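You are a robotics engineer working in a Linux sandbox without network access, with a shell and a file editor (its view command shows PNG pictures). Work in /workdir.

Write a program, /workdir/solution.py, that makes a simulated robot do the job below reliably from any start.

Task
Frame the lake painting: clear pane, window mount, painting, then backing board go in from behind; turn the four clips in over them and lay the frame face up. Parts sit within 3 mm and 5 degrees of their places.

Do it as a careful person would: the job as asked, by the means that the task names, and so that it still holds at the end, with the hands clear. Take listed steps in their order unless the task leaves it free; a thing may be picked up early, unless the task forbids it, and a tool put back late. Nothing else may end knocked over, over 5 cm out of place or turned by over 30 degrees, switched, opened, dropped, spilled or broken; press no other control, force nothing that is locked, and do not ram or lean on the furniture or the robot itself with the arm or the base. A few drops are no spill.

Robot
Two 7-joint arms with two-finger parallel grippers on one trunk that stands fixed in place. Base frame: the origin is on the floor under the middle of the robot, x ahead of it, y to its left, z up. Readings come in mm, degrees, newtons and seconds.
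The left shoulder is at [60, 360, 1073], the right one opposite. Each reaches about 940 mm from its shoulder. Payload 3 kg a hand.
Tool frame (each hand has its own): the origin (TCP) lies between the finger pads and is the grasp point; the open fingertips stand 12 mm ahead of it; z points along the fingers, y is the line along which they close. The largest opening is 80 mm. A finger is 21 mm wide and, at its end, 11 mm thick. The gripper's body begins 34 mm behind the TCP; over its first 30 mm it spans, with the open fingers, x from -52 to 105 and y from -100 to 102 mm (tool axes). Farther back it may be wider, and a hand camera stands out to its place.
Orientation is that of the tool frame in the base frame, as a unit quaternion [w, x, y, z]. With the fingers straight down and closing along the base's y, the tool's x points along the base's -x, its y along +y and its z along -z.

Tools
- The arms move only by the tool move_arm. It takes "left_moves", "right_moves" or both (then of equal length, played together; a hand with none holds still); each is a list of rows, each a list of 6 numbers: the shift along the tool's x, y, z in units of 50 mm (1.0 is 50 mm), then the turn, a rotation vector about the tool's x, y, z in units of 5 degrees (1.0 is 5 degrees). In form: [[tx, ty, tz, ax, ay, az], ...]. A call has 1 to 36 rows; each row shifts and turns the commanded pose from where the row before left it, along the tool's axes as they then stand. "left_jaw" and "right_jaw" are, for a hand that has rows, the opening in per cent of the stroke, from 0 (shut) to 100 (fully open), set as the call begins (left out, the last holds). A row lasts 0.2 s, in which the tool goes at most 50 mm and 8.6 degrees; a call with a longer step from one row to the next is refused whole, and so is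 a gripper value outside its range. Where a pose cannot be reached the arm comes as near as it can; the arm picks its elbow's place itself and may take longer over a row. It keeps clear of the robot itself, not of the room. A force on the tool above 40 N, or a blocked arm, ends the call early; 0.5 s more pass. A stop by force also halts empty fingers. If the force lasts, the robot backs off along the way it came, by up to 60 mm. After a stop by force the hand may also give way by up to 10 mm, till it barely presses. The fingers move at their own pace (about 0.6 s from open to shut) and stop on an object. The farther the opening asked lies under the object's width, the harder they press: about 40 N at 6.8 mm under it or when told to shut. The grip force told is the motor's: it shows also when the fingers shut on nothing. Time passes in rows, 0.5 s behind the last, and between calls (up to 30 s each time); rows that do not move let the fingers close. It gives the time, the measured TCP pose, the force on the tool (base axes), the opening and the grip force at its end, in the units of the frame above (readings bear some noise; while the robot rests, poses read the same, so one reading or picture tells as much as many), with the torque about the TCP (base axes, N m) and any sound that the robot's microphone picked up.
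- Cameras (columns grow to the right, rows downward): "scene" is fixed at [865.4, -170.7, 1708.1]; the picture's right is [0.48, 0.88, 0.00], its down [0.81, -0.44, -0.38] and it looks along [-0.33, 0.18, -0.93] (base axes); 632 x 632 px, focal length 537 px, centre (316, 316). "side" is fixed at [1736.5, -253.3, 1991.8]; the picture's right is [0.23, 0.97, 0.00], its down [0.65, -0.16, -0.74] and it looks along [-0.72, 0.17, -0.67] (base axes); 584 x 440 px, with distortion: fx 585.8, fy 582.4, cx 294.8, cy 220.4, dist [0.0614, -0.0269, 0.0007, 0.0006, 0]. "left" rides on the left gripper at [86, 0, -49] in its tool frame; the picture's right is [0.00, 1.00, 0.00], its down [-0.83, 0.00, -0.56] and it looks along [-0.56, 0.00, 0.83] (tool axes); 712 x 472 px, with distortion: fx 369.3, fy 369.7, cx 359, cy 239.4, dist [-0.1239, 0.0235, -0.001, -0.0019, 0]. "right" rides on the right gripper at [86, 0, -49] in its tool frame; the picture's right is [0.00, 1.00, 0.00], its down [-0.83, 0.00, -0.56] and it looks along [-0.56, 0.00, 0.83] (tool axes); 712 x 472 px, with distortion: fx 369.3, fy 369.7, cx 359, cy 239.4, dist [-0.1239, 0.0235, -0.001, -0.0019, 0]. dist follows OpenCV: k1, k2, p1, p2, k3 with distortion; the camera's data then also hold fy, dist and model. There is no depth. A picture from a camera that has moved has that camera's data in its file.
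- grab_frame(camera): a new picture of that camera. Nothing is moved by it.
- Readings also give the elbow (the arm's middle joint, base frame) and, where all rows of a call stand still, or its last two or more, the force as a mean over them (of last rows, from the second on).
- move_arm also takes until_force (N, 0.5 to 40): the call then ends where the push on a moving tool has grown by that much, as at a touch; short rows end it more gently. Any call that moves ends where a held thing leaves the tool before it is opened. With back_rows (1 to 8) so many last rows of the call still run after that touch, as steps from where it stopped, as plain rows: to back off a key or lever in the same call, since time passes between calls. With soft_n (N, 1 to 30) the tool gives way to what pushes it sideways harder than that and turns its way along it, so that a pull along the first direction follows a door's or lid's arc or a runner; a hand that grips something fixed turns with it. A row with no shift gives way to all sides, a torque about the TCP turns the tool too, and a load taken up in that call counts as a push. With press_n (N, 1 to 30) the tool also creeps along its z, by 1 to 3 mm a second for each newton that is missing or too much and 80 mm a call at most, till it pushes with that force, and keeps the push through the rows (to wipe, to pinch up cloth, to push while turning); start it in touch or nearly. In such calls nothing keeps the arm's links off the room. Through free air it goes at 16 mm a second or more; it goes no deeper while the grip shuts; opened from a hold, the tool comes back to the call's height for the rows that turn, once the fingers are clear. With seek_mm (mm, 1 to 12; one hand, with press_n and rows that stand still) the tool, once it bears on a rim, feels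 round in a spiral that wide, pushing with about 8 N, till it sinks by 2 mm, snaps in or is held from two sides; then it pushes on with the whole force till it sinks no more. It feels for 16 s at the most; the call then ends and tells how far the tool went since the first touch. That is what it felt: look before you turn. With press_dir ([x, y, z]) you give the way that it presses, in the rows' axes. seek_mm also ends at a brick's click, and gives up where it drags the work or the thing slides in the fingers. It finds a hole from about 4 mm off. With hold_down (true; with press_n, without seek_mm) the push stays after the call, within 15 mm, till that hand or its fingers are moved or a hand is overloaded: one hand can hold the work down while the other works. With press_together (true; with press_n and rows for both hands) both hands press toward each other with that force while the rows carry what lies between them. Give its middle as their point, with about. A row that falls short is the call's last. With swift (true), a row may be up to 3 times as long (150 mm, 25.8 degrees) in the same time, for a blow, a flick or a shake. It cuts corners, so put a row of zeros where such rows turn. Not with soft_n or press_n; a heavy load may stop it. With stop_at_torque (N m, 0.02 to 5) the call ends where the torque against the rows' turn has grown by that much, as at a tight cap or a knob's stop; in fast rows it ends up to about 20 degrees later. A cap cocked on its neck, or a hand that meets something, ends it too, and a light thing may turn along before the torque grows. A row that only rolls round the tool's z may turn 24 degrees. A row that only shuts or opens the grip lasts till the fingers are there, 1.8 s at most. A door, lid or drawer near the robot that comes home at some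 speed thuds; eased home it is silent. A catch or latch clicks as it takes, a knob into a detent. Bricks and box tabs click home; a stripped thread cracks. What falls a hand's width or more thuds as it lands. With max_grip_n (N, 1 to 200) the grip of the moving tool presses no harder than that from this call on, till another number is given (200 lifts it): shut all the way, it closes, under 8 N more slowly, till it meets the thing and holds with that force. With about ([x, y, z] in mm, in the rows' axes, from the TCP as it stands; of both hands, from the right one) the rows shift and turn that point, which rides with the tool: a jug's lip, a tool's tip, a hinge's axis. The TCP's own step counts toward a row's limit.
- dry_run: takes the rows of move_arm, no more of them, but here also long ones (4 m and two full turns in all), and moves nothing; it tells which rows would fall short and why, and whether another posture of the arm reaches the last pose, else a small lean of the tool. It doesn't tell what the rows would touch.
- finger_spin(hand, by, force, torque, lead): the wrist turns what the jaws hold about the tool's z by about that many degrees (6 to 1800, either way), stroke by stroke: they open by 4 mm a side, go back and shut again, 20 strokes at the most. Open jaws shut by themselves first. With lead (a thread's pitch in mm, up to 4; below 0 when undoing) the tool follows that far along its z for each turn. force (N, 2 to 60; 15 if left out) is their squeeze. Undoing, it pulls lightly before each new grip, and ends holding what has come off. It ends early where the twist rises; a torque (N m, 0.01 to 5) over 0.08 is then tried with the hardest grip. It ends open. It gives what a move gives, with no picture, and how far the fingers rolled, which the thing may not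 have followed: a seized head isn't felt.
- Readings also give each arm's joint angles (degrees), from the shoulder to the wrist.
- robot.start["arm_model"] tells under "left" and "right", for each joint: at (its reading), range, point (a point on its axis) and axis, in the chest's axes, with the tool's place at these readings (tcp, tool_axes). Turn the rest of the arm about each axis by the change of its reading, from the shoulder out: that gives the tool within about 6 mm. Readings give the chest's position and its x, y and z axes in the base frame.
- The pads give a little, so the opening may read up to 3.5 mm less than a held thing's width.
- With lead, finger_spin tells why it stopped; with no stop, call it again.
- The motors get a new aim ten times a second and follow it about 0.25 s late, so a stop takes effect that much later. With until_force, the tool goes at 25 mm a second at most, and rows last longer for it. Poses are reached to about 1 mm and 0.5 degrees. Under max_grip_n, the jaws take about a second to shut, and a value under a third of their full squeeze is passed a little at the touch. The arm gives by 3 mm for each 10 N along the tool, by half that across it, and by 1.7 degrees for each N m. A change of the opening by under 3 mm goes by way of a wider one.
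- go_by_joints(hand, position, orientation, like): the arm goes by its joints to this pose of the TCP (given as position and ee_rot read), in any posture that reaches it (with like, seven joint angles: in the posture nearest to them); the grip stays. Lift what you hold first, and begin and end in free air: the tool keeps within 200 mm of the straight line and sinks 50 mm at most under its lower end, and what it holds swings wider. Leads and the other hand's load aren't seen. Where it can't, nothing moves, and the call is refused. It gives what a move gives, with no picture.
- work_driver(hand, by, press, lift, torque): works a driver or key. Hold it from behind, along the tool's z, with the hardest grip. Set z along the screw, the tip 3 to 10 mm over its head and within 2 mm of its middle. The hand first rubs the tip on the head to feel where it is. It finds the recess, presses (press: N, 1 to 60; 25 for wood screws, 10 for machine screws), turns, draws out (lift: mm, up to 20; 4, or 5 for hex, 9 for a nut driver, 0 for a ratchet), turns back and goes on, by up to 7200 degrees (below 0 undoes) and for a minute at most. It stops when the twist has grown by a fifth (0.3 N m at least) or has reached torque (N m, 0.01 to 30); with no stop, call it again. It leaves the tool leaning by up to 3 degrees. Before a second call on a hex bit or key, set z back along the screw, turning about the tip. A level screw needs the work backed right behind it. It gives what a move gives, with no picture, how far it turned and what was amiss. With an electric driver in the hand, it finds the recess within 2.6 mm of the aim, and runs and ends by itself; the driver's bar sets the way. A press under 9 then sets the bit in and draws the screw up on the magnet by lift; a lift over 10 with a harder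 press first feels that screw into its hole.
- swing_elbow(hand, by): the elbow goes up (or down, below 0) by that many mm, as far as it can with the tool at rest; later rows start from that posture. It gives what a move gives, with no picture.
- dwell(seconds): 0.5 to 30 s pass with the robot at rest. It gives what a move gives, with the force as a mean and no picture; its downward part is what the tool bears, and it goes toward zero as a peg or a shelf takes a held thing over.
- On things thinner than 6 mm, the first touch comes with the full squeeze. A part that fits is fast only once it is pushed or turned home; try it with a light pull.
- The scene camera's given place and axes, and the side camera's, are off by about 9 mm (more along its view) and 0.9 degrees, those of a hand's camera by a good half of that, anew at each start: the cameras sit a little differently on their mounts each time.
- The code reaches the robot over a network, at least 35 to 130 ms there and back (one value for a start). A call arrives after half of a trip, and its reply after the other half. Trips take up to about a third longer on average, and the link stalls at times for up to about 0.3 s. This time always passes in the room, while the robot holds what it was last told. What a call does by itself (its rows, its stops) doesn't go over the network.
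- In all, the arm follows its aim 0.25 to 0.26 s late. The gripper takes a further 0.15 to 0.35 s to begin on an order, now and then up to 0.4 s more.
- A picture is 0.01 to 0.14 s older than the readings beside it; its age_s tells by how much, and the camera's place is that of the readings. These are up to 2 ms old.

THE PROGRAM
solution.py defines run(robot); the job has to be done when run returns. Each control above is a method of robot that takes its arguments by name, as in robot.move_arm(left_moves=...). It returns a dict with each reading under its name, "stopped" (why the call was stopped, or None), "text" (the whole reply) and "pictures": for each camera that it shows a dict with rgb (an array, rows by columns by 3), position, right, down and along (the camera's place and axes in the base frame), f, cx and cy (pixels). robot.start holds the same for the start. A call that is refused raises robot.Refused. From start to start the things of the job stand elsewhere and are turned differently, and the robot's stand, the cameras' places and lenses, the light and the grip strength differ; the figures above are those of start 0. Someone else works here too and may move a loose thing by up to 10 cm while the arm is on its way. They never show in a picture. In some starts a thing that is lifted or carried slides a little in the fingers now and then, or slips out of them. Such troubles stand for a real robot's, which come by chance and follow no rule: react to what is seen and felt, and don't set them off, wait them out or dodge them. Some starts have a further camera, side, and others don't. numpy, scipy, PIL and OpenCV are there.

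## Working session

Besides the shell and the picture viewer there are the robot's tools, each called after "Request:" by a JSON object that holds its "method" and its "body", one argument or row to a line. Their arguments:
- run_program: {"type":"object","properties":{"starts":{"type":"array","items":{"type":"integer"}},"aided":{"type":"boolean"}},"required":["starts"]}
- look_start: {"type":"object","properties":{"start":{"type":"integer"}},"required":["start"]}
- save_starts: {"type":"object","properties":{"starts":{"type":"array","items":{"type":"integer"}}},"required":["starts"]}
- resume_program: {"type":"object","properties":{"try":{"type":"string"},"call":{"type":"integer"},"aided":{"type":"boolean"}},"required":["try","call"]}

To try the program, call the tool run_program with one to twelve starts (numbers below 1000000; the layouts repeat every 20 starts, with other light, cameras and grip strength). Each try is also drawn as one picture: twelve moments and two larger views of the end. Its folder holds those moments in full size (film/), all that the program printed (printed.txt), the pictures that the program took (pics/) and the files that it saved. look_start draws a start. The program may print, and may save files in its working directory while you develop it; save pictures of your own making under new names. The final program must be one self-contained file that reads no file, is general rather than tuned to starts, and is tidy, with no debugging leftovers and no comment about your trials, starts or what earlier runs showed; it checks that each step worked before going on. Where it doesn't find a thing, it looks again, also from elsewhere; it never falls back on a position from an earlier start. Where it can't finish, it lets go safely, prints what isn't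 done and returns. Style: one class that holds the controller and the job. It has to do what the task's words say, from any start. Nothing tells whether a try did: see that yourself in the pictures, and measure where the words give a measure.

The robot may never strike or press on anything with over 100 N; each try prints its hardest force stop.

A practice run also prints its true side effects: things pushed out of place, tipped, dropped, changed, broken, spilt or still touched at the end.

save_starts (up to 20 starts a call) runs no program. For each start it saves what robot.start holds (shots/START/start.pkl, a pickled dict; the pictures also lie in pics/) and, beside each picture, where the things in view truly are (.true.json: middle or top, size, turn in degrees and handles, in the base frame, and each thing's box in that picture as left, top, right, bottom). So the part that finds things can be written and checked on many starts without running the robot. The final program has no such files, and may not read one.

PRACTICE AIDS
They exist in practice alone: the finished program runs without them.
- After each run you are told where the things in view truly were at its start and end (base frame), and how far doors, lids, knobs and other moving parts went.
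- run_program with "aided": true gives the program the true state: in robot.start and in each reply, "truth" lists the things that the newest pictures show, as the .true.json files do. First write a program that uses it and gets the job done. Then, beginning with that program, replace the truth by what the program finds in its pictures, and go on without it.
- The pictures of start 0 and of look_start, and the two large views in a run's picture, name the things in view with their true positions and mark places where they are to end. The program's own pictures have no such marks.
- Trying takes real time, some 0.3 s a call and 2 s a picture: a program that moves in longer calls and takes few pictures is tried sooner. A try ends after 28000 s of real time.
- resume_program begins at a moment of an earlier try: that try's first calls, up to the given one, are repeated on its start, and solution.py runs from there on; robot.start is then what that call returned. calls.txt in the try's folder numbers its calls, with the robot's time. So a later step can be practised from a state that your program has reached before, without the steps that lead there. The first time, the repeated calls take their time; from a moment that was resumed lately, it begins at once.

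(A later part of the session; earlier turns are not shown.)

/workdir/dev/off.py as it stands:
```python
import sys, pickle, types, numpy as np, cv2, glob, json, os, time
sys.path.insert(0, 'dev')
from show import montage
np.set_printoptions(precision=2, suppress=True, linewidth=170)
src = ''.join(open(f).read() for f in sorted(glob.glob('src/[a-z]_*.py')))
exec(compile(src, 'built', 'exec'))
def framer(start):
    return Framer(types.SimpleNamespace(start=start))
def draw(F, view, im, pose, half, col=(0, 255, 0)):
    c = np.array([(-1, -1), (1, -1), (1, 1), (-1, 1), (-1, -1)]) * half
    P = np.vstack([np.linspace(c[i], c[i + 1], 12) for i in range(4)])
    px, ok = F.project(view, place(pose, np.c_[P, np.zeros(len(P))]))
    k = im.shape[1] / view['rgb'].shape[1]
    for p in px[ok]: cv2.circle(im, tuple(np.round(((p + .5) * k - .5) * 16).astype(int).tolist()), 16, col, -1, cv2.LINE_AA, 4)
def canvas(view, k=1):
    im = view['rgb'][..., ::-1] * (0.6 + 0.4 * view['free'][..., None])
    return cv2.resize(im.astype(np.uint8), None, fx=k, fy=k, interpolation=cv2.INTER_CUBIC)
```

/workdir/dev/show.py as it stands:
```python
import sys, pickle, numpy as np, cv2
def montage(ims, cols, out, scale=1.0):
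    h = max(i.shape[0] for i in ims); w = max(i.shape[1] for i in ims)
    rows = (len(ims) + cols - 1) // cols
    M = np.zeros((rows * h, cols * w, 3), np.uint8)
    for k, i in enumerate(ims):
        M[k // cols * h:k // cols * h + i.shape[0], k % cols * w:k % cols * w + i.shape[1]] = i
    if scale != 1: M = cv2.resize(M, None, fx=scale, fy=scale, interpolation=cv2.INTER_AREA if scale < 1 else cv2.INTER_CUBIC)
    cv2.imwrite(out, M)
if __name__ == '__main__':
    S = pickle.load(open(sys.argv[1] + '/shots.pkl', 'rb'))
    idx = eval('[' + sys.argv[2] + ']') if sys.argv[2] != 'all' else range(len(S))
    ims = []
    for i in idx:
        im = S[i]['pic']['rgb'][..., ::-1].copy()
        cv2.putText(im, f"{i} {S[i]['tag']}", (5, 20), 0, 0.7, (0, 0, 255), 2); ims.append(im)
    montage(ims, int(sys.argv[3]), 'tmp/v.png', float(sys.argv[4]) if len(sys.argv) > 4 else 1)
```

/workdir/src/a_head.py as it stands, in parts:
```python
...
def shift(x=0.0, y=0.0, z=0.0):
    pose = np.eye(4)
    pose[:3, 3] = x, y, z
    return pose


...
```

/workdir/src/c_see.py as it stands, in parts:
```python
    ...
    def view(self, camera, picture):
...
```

View /workdir/tmp/v.png

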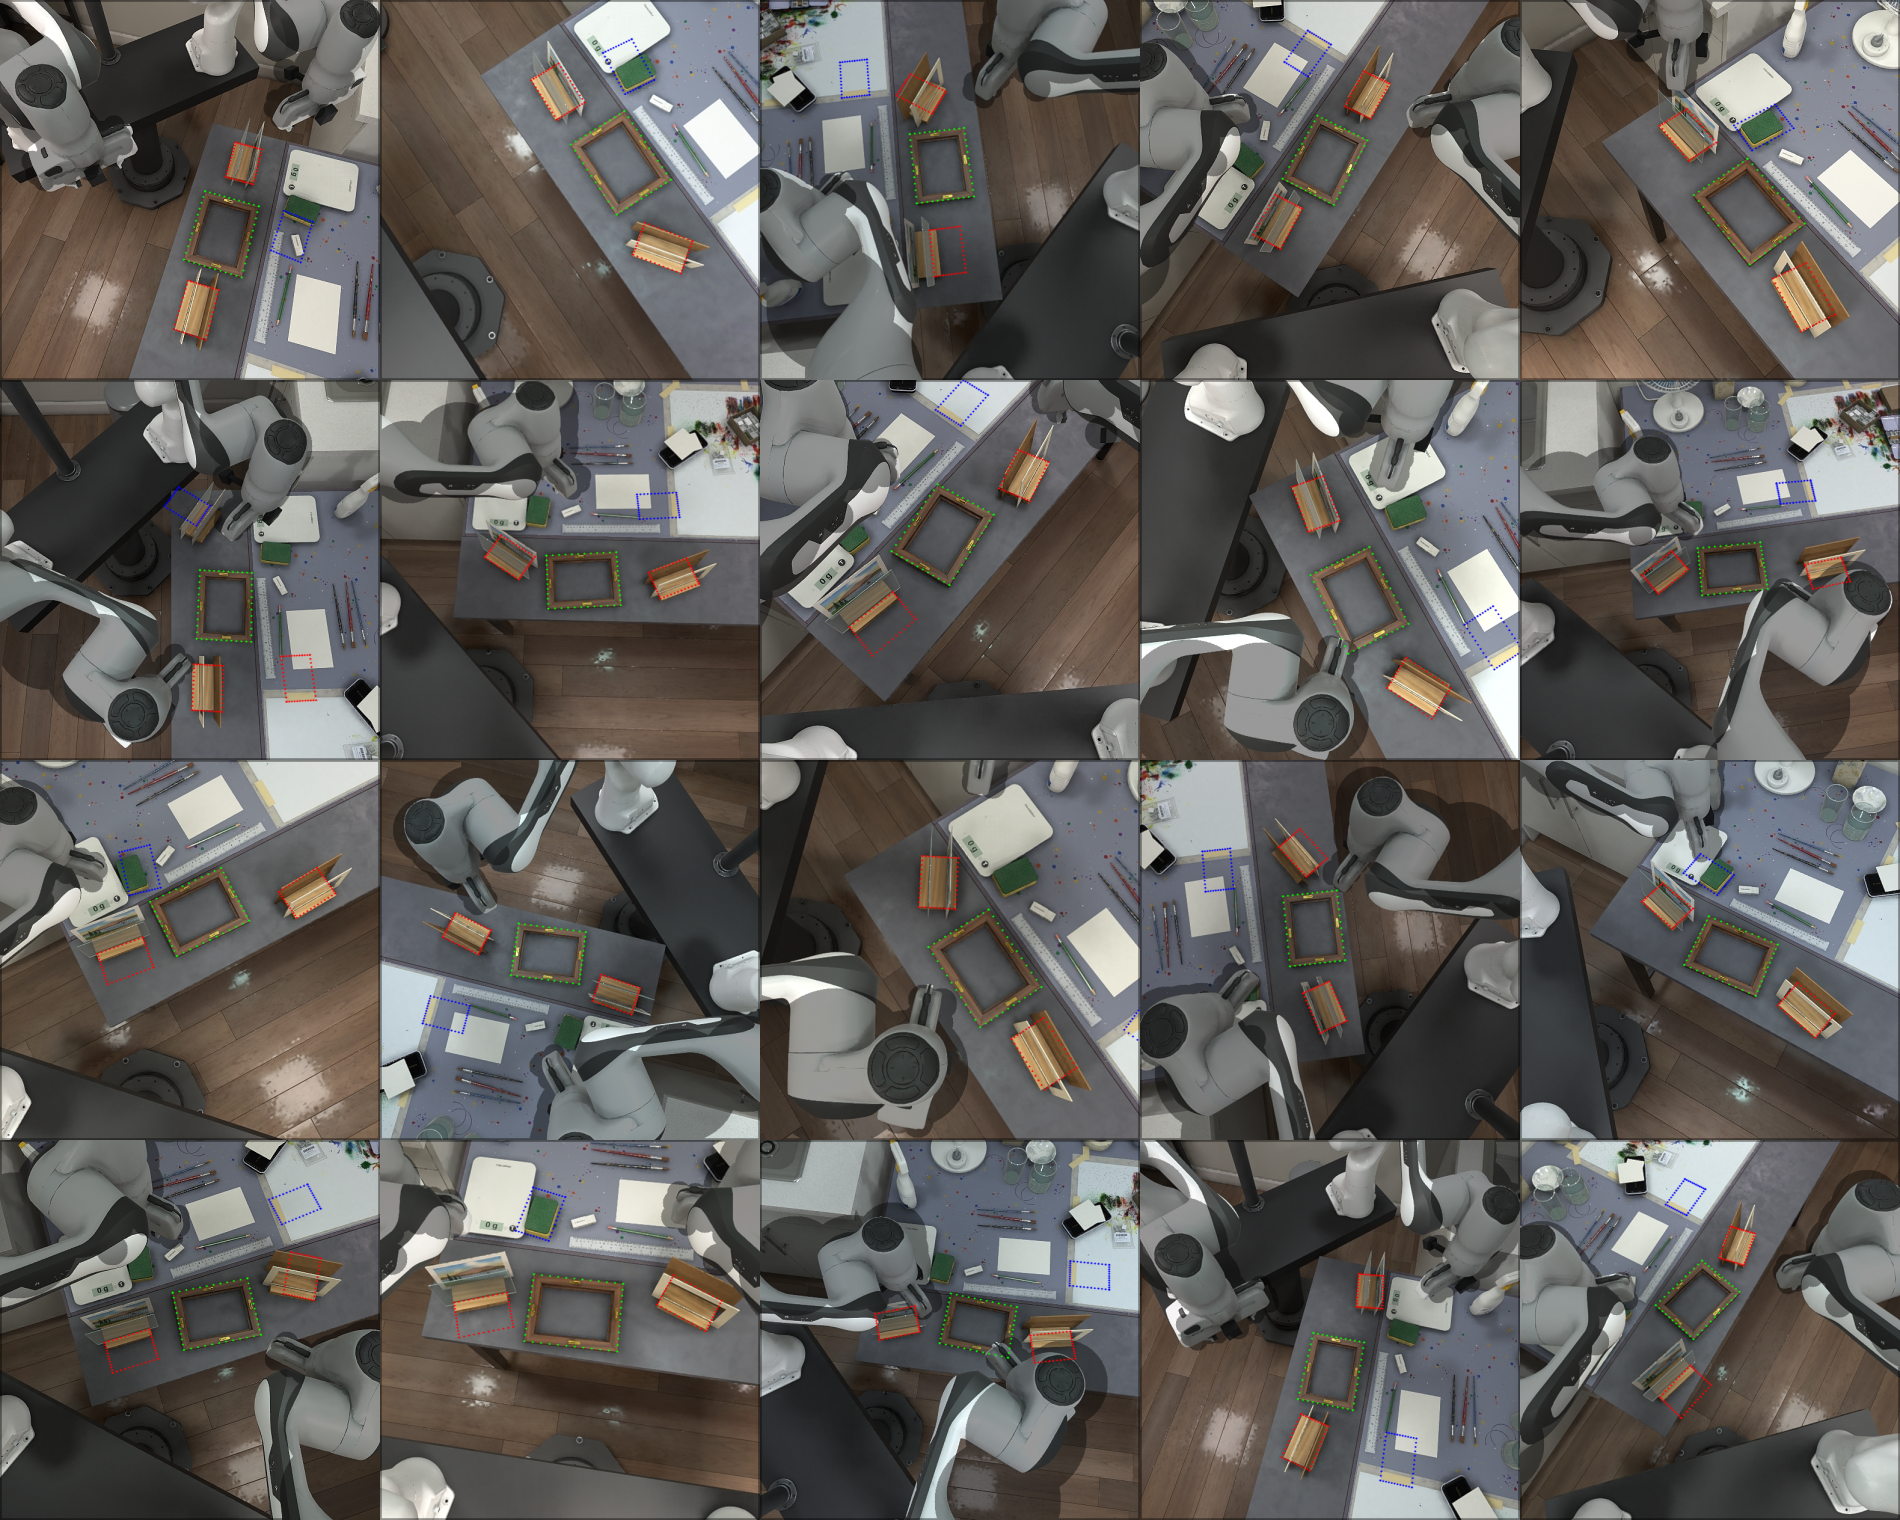

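View /workdir/start0/pics/000_scene.png

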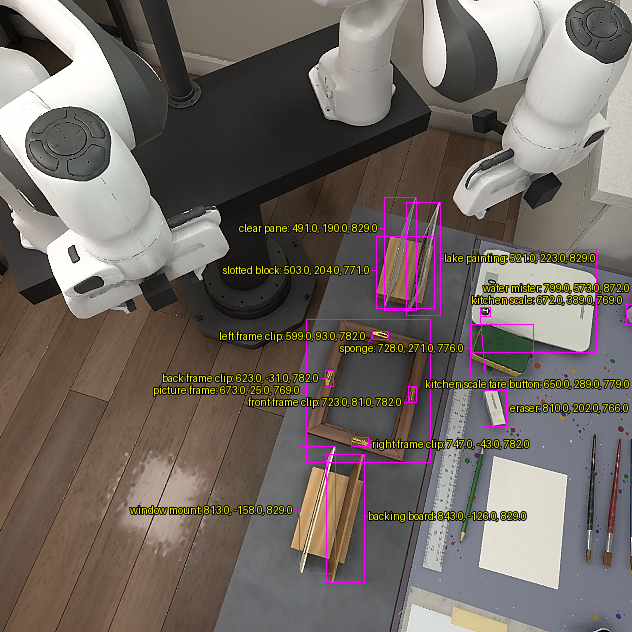

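```bash
cd /workdir; cat dev/e6.py | tail -40; echo ------; tail -40 dev/e7.py; echo -----; cat dev/vis0.py | head -80; ls runs/005_start0 runs/005_start0/* | head -60
```

```text
    return T

def run(robot):
    d = Dev(robot)
    c = np.array([674.2, 27.8, 760]); u = heading(135); n = np.cross(u, Z)
    home = {'left': (np.array([400, 500, 1100.]), axes(-Z, n)), 'right': (np.array([400, -480, 1100.]), axes(-Z, heading(150)))}
    try:
        h = 'left'; R = axes(-Z, -u); p = c + 102 * n + 19 * Z
        d.go(h, p + 70 * Z, R, jaw=80); d.go(h, p, R); d.snap(h, 'push')
        d.go(h, p - 82.5 * n, R, step=8); say(d, 'side', ['picture frame'])
        d.go(h, p - 75 * n + 100 * Z, R); c = c - 76.5 * n
        d.camgo(h, c, -Z, 220, -n, jaw=80); d.snap(h, 'top'); d.go(h, *home[h])
        h = 'right'; R = axes(n, Z); off = -23; g = c - 75 * n + 9 * Z + off * u
        d.last = robot.go_by_joints(hand=h, position=list(g - 60 * n + 60 * Z), orientation=Rquat(R)); print(d.last['text'])
        d.go(h, g - 50 * n, R, jaw=50); fine(d, h, g - 30 * n, R); d.go(h, g, R, step=10); fine(d, h, g, R); d.snap(h, 'grip'); d.snap('side')
        d.jaw(h, 0); say(d, 'side', ['picture frame'])
        def pose(foot, deg, sg):
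            z = np.cos(np.radians(deg)) * n - np.sin(np.radians(deg)) * Z
            return foot - 160.5 * z + off * u, axes(z, sg * (Z * np.cos(np.radians(deg)) + n * np.sin(np.radians(deg))))
        foot = c + 85.5 * n + 9 * Z
        d.go(h, *pose(foot + 20 * Z, 0, 1), step=8); d.last = robot.dwell(seconds=1); print(d.last[h + '_contact_force'], d.last[h + '_torque']); say(d, 'side', ['picture frame'])
        d.path(h, [pose(foot + 20 * Z, a, 1) for a in range(5, 91, 5)]); say(d, 'side', ['picture frame'])
        p, R = pose(foot + 20 * Z, 90, 1); m = p - off * u
        d.path(h, [(m + rot(Z, -a) @ (off * u), rot(Z, -a) @ R) for a in range(6, 181, 6)]); say(d, 'side', ['picture frame'])
        off = -off; foot = foot + 60 * n
        d.go(h, *pose(foot + 15 * Z, 60, -1), turn=5); d.go(h, *pose(foot - 8 * Z, 60, -1), until_force=1.5); say(d, 'side', ['picture frame'])
        p, R = d.pose(h); z = R[:, 2]; down = -np.sin(np.radians(60)) * n - np.cos(np.radians(60)) * Z
        f = p + 158 * z + 17 * down; print('fin', f)
        d.jaw(h, 24); say(d, 'side', ['picture frame'])
        way = []
        for k in np.linspace(0, 1, 12):
            a = np.radians(58 + k * (1 - 58)); w = np.sin(a) * Z - np.cos(a) * n; nb = np.cos(a) * Z + np.sin(a) * n
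            edge = f + 168.5 * w + 8 * nb; gap = 24 if k == 0 else 64
            way.append((edge - gap / 2 * down - (-10 + 18 * k) * z, R))
        d.path(h, way[1:7], jaw=64, step=6); say(d, 'side', ['picture frame']); d.path(h, way[7:], step=6); say(d, 'side', ['picture frame'])
        p, R = way[-1]
        d.go(h, p - 12 * n + 2 * Z, R, step=2); say(d, 'side', ['picture frame'])
        d.go(h, p - 20 * n + 100 * Z, R)
        d.camgo(h, c + 60 * n, -Z + .2 * n, 260, u, jaw=80); say(d, h, ['picture frame'])
    finally: d.save()
------
def fine(d, h, p, R, tip=np.zeros(3), tol=0.4, tries=4, **kw):
    for i in range(tries):
        q, Q = d.pose(h)
        if np.linalg.norm(q + Q @ tip - p - R @ tip) < tol: break
        R2 = Q if i else R
        d.last = d.r.move_arm(**{h + '_moves': d.rows(h, [(p + R @ tip - R2 @ tip, R2)])}, **kw)
    q, Q = d.pose(h); print(' fine', i, q + Q @ tip - p - R @ tip, d.last[h + '_contact_force'])
def say(d, cam, names):
    d.snap(cam); T = d.shots[-1]['truth']
    for nm in names: print('   T', [(t['name'], t['centre'], t.get('yaw'), t.get('tilt'), t.get('foot_top_z'), t.get('now')) for t in thing(T, nm)])
    return T

def run(robot):
    d = Dev(robot)
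    c = np.array([674.2, 27.8, 760]); u = heading(135); n = np.cross(u, Z)
    home = {'left': (np.array([400, 500, 1100.]), axes(-Z, n)), 'right': (np.array([400, -480, 1100.]), axes(-Z, heading(150)))}
    try:
        c = c - 76.5 * n; h = 'right'; off = -23
        def pose(foot, deg, sg):
            z = np.cos(np.radians(deg)) * n - np.sin(np.radians(deg)) * Z
            return foot - 160.5 * z + off * u, axes(z, sg * (Z * np.cos(np.radians(deg)) + n * np.sin(np.radians(deg))))
        foot = c + 85.5 * n + 9 * Z
        p, R = pose(foot + 20 * Z, 90, 1); m = p - off * u
        d.path(h, [(m + rot(Z, a) @ (off * u), rot(Z, a) @ R) for a in range(6, 181, 6)]); say(d, 'side', ['picture frame'])
        off = -off; foot = foot + 60 * n
        d.go(h, *pose(foot + 15 * Z, 60, -1), turn=5); d.go(h, *pose(foot - 8 * Z, 60, -1), until_force=1.5); say(d, 'side', ['picture frame'])
        p, R = d.pose(h); z = R[:, 2]; down = -np.sin(np.radians(60)) * n - np.cos(np.radians(60)) * Z
        f = p + 158 * z + 17 * down; print('fin', f)
        d.jaw(h, 24); say(d, 'side', ['picture frame'])
        way = []
        for k in np.linspace(0, 1, 12):
            a = np.radians(58 + k * (1 - 58)); w = np.sin(a) * Z - np.cos(a) * n; nb = np.cos(a) * Z + np.sin(a) * n
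            edge = f + 168.5 * w + 8 * nb; gap = 24 if k == 0 else 64
            way.append((edge - gap / 2 * down - (-10 + 18 * k) * z, R))
        d.path(h, way[1:7], jaw=64, step=6); say(d, 'side', ['picture frame']); d.path(h, way[7:], step=6); say(d, 'side', ['picture frame'])
        p, R = way[-1]
        d.go(h, p - 12 * n + 2 * Z, R, step=2); say(d, 'side', ['picture frame'])
        d.go(h, p - 20 * n + 100 * Z, R)
        d.camgo(h, c + 60 * n, -Z + .2 * n, 260, u, jaw=80); say(d, h, ['picture frame'])
    finally: d.save()
-----
import numpy as np, cv2, pickle
from scipy.spatial.transform import Rotation as Rot
from scipy.optimize import least_squares
from scipy.ndimage import map_coordinates, gaussian_filter
np.set_printoptions(precision=2, suppress=True, linewidth=150)
def proj(pic, P, corr=np.zeros(6)):
    R = np.array([pic['right'], pic['down'], pic['along']], float)
    X = (np.asarray(P, float) - pic['position']) @ R.T
    X = (X - corr[3:]) @ Rot.from_rotvec(np.radians(corr[:3])).as_matrix()
    x, y = X[..., 0] / X[..., 2], X[..., 1] / X[..., 2]
    k1, k2, p1, p2, k3 = pic.get('dist', np.zeros(5))
    r2 = x * x + y * y; k = 1 + r2 * (k1 + r2 * (k2 + r2 * k3))
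    xd = x * k + 2 * p1 * x * y + p2 * (r2 + 2 * x * x); yd = y * k + p1 * (r2 + 2 * y * y) + 2 * p2 * x * y
    return np.stack([pic['f'] * xd + pic['cx'], pic.get('fy', pic['f']) * yd + pic['cy']], -1)
def world(pose, L):
    c, s = np.cos(np.radians(pose[3])), np.sin(np.radians(pose[3]))
    return np.asarray(L, float) @ np.array([[c, s, 0], [-s, c, 0], [0, 0, 1]]) + pose[:3]
def sample(img, uv):
    return np.stack([map_coordinates(img[..., k], [uv[..., 1], uv[..., 0]], order=1, mode='nearest') for k in range(img.shape[2])], -1)
runs/005_start0/calls.txt
runs/005_start0/film.png
runs/005_start0/printed.txt
runs/005_start0/shots.pkl
runs/005_start0/solution.py

runs/005_start0:
calls.txt
film
film.png
pics
printed.txt
shots.pkl
solution.py

runs/005_start0/film:
00_0s.png
01_12s.png
02_18s.png
03_28s.png
04_36s.png
05_47s.png
06_52s.png
07_65s.png
08_73s.png
09_84s.png
10_90s.png
11_103s.png

runs/005_start0/pics:
000_left.json
000_left.png
000_right.json
000_right.png
000_scene.json
000_scene.png
000_side.json
000_side.png
011_side.json
011_side.png
027_side.json
027_side.png
031_side.json
031_side.png
033_side.json
033_side.png
036_left.json
036_left.png
047_side.json
047_side.png
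064_side.json
064_side.png
068_side.json
068_side.png
070_side.json
070_side.png
073_right.json
073_right.png
083_side.json
083_side.png
```

```bash
cd /workdir
python3 - <<'E'
import json,glob,pickle,numpy as np
f=sorted(glob.glob('shots/0/pics/*scene.true.json'))[0]
T=json.load(open(f)); T=T['things'] if isinstance(T,dict) else T
for t in T:
    if any(k in t['name'] for k in ('frame','pane','paint','mount','backing','block')): print({k:v for k,v in t.items() if k!='box'})
for i in range(20):
    s=pickle.load(open(f'shots/{i}/start.pkl','rb')); print(i,s['chest position'],s['left_position'],s['right_position'],list(s['pictures']))
print(s['arm_model']['left'])
E
python3 - <<'E'
exec(open('dev/off.py').read())
ims=[]
for i in (0,2,16,7,13,12):
    s=pickle.load(open(f'shots/{i}/start.pkl','rb')); F=framer(s)
    v=F.view('scene',s['pictures']['scene']); im=canvas(v)
    draw(F,v,im,shift(50,0,740),np.array([150,470])); ims.append(im)
montage(ims,3,'tmp/v.png')
E
```

```text
{'name': 'picture frame', 'centre': [673.0, 25.0, 769.0], 'size': [222.0, 171.0, 18.0], 'yaw': -45.0, 'tilt': 180, 'foot_top_z': [760.0, 778.0]}
{'name': 'clear pane', 'centre': [491.0, 190.0, 829.0], 'size': [178.0, 127.0, 2.0], 'yaw': -43.0, 'tilt': 86, 'foot_top_z': [766.0, 893.0]}
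{'name': 'window mount', 'centre': [813.0, -158.0, 829.0], 'size': [178.0, 127.0, 2.0], 'yaw': -44.0, 'tilt': 86, 'foot_top_z': [766.0, 893.0]}
{'name': 'lake painting', 'centre': [521.0, 223.0, 829.0], 'size': [178.0, 127.0, 2.0], 'yaw': -43.0, 'tilt': 86, 'foot_top_z': [766.0, 893.0]}
{'name': 'backing board', 'centre': [843.0, -126.0, 829.0], 'size': [178.0, 127.0, 3.0], 'yaw': -44.0, 'tilt': 87, 'foot_top_z': [766.0, 893.0]}
{'name': 'slotted block', 'centre': [503.0, 204.0, 771.0], 'size': [130.0, 88.0, 22.0], 'yaw': -43.0, 'tilt': 0, 'foot_top_z': [760.0, 782.0]}
{'name': 'left frame clip', 'centre': [599.0, 93.0, 782.0], 'moves': 'turns', 'axis': [0.0, 0.0, 1.0], 'pivot': [602.0, 96.0, 778.0], 'now': 0.0, 'shut_open': [0.0, 90.0]}
{'name': 'front frame clip', 'centre': [723.0, 81.0, 782.0], 'moves': 'turns', 'axis': [0.0, 0.0, 1.0], 'pivot': [726.0, 78.0, 778.0], 'now': 0.0, 'shut_open': [0.0, 90.0]}
{'name': 'back frame clip', 'centre': [623.0, -31.0, 782.0], 'moves': 'turns', 'axis': [0.0, 0.0, 1.0], 'pivot': [620.0, -28.0, 778.0], 'now': 0.0, 'shut_open': [0.0, 90.0]}
{'name': 'right frame clip', 'centre': [747.0, -43.0, 782.0], 'moves': 'turns', 'axis': [0.0, 0.0, 1.0], 'pivot': [744.0, -46.0, 778.0], 'now': 0.0, 'shut_open': [0.0, 90.0]}
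0 [0.1, -0.0, 1073.1] [576.6, 291.0, 1051.4] [487.6, -214.3, 1076.5] ['scene', 'right', 'left', 'side']
1 [-0.2, -0.1, 1073.1] [453.0, 731.8, 1031.9] [458.9, -725.6, 1017.6] ['scene', 'right', 'left', 'side']
2 [0.1, 0.2, 1072.9] [598.1, 240.5, 1035.6] [500.8, -260.4, 1075.8] ['scene', 'right', 'left', 'side']
3 [-0.1, -0.0, 1072.8] [632.2, 187.7, 1038.1] [533.5, -317.8, 1090.6] ['scene', 'right', 'left', 'side']
4 [-0.2, 0.1, 1073.1] [536.1, 252.3, 1042.4] [477.3, -704.5, 1039.3] ['scene', 'right', 'left', 'side']
5 [-0.1, 0.1, 1072.9] [489.8, 179.7, 1082.2] [607.2, -269.2, 1035.8] ['scene', 'right', 'left', 'side']
6 [-0.0, 0.2, 1073.0] [620.5, 183.5, 1072.2] [443.0, -742.3, 1032.4] ['scene', 'right', 'left', 'side']
7 [-0.2, -0.1, 1072.8] [554.6, 203.2, 1063.3] [644.2, -248.2, 1103.9] ['scene', 'right', 'left', 'side']
8 [-0.1, -0.0, 1072.9] [504.2, 226.8, 1063.1] [506.5, -262.9, 1017.7] ['scene', 'right', 'left', 'side']
9 [-0.0, -0.0, 1072.9] [556.6, 114.2, 1011.9] [521.1, -332.1, 1069.7] ['scene', 'right', 'left', 'side']
10 [-0.0, -0.0, 1072.9] [621.6, 268.3, 1061.3] [516.9, -826.7, 1017.1] ['scene', 'right', 'left', 'side']
11 [0.1, 0.0, 1073.1] [618.7, 278.4, 1088.1] [577.0, -258.8, 1048.5] ['scene', 'right', 'left', 'side']
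12 [0.0, 0.1, 1073.0] [609.6, 283.8, 1098.1] [600.0, -239.2, 1059.8] ['scene', 'right', 'left', 'side']
13 [0.1, -0.0, 1073.0] [553.2, 164.5, 1081.8] [533.4, -295.4, 1023.3] ['scene', 'right', 'left', 'side']
14 [0.2, -0.1, 1072.9] [550.8, 303.4, 1009.8] [481.4, -699.2, 1026.6] ['scene', 'right', 'left', 'side']
15 [-0.0, 0.0, 1072.9] [607.4, 193.1, 1102.0] [505.8, -254.5, 1034.6] ['scene', 'right', 'left', 'side']
16 [-0.2, -0.1, 1073.0] [553.1, 342.0, 1055.6] [643.7, -200.9, 1022.0] ['scene', 'right', 'left', 'side']
17 [-0.1, -0.2, 1072.8] [489.3, 201.4, 1009.0] [543.4, -161.9, 1078.0] ['scene', 'right', 'left', 'side']
18 [-0.2, -0.0, 1073.2] [624.2, 217.8, 1051.0] [454.8, -295.0, 1079.2] ['scene', 'right', 'left', 'side']
19 [-0.2, 0.1, 1073.0] [551.7, 190.5, 1059.1] [484.2, -314.2, 1089.1] ['scene', 'right', 'left', 'side']
{'at': [13.99, -3.91, 4.96, 125.01, 0.39, 58.89, 18.76], 'range': [[-164.0, 164.0], [-99.0, 99.0], [-164.0, 164.0], [6.0, 174.0], [-164.0, 164.0], [-33.0, 179.0], [-209.0, 119.0]], 'point': [[60.0, 360.0, 0.0], [60.0, 360.0, 0.0], [39.1, 365.2, 315.3], [116.9, 338.5, 320.9], [468.5, 218.6, 193.1], [468.5, 218.6, 193.1], [551.8, 190.3, 86.1]], 'axis': [[0.0, 0.0, -1.0], [0.2418, 0.9703, 0.0], [0.0661, -0.0165, -0.9977], [0.3246, 0.9458, 0.0059], [-0.8108, 0.2751, 0.5167], [0.3213, 0.947, 0.0], [0.0, 0.0, 1.0]], 'slides': [False, False, False, False, False, False, False], 'tcp': [551.8, 190.3, -13.9], 'tool_axes': [[-1.0, -0.0004, 0.0], [-0.0004, 1.0, 0.0], [0.0, 0.0, -1.0]]}
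```

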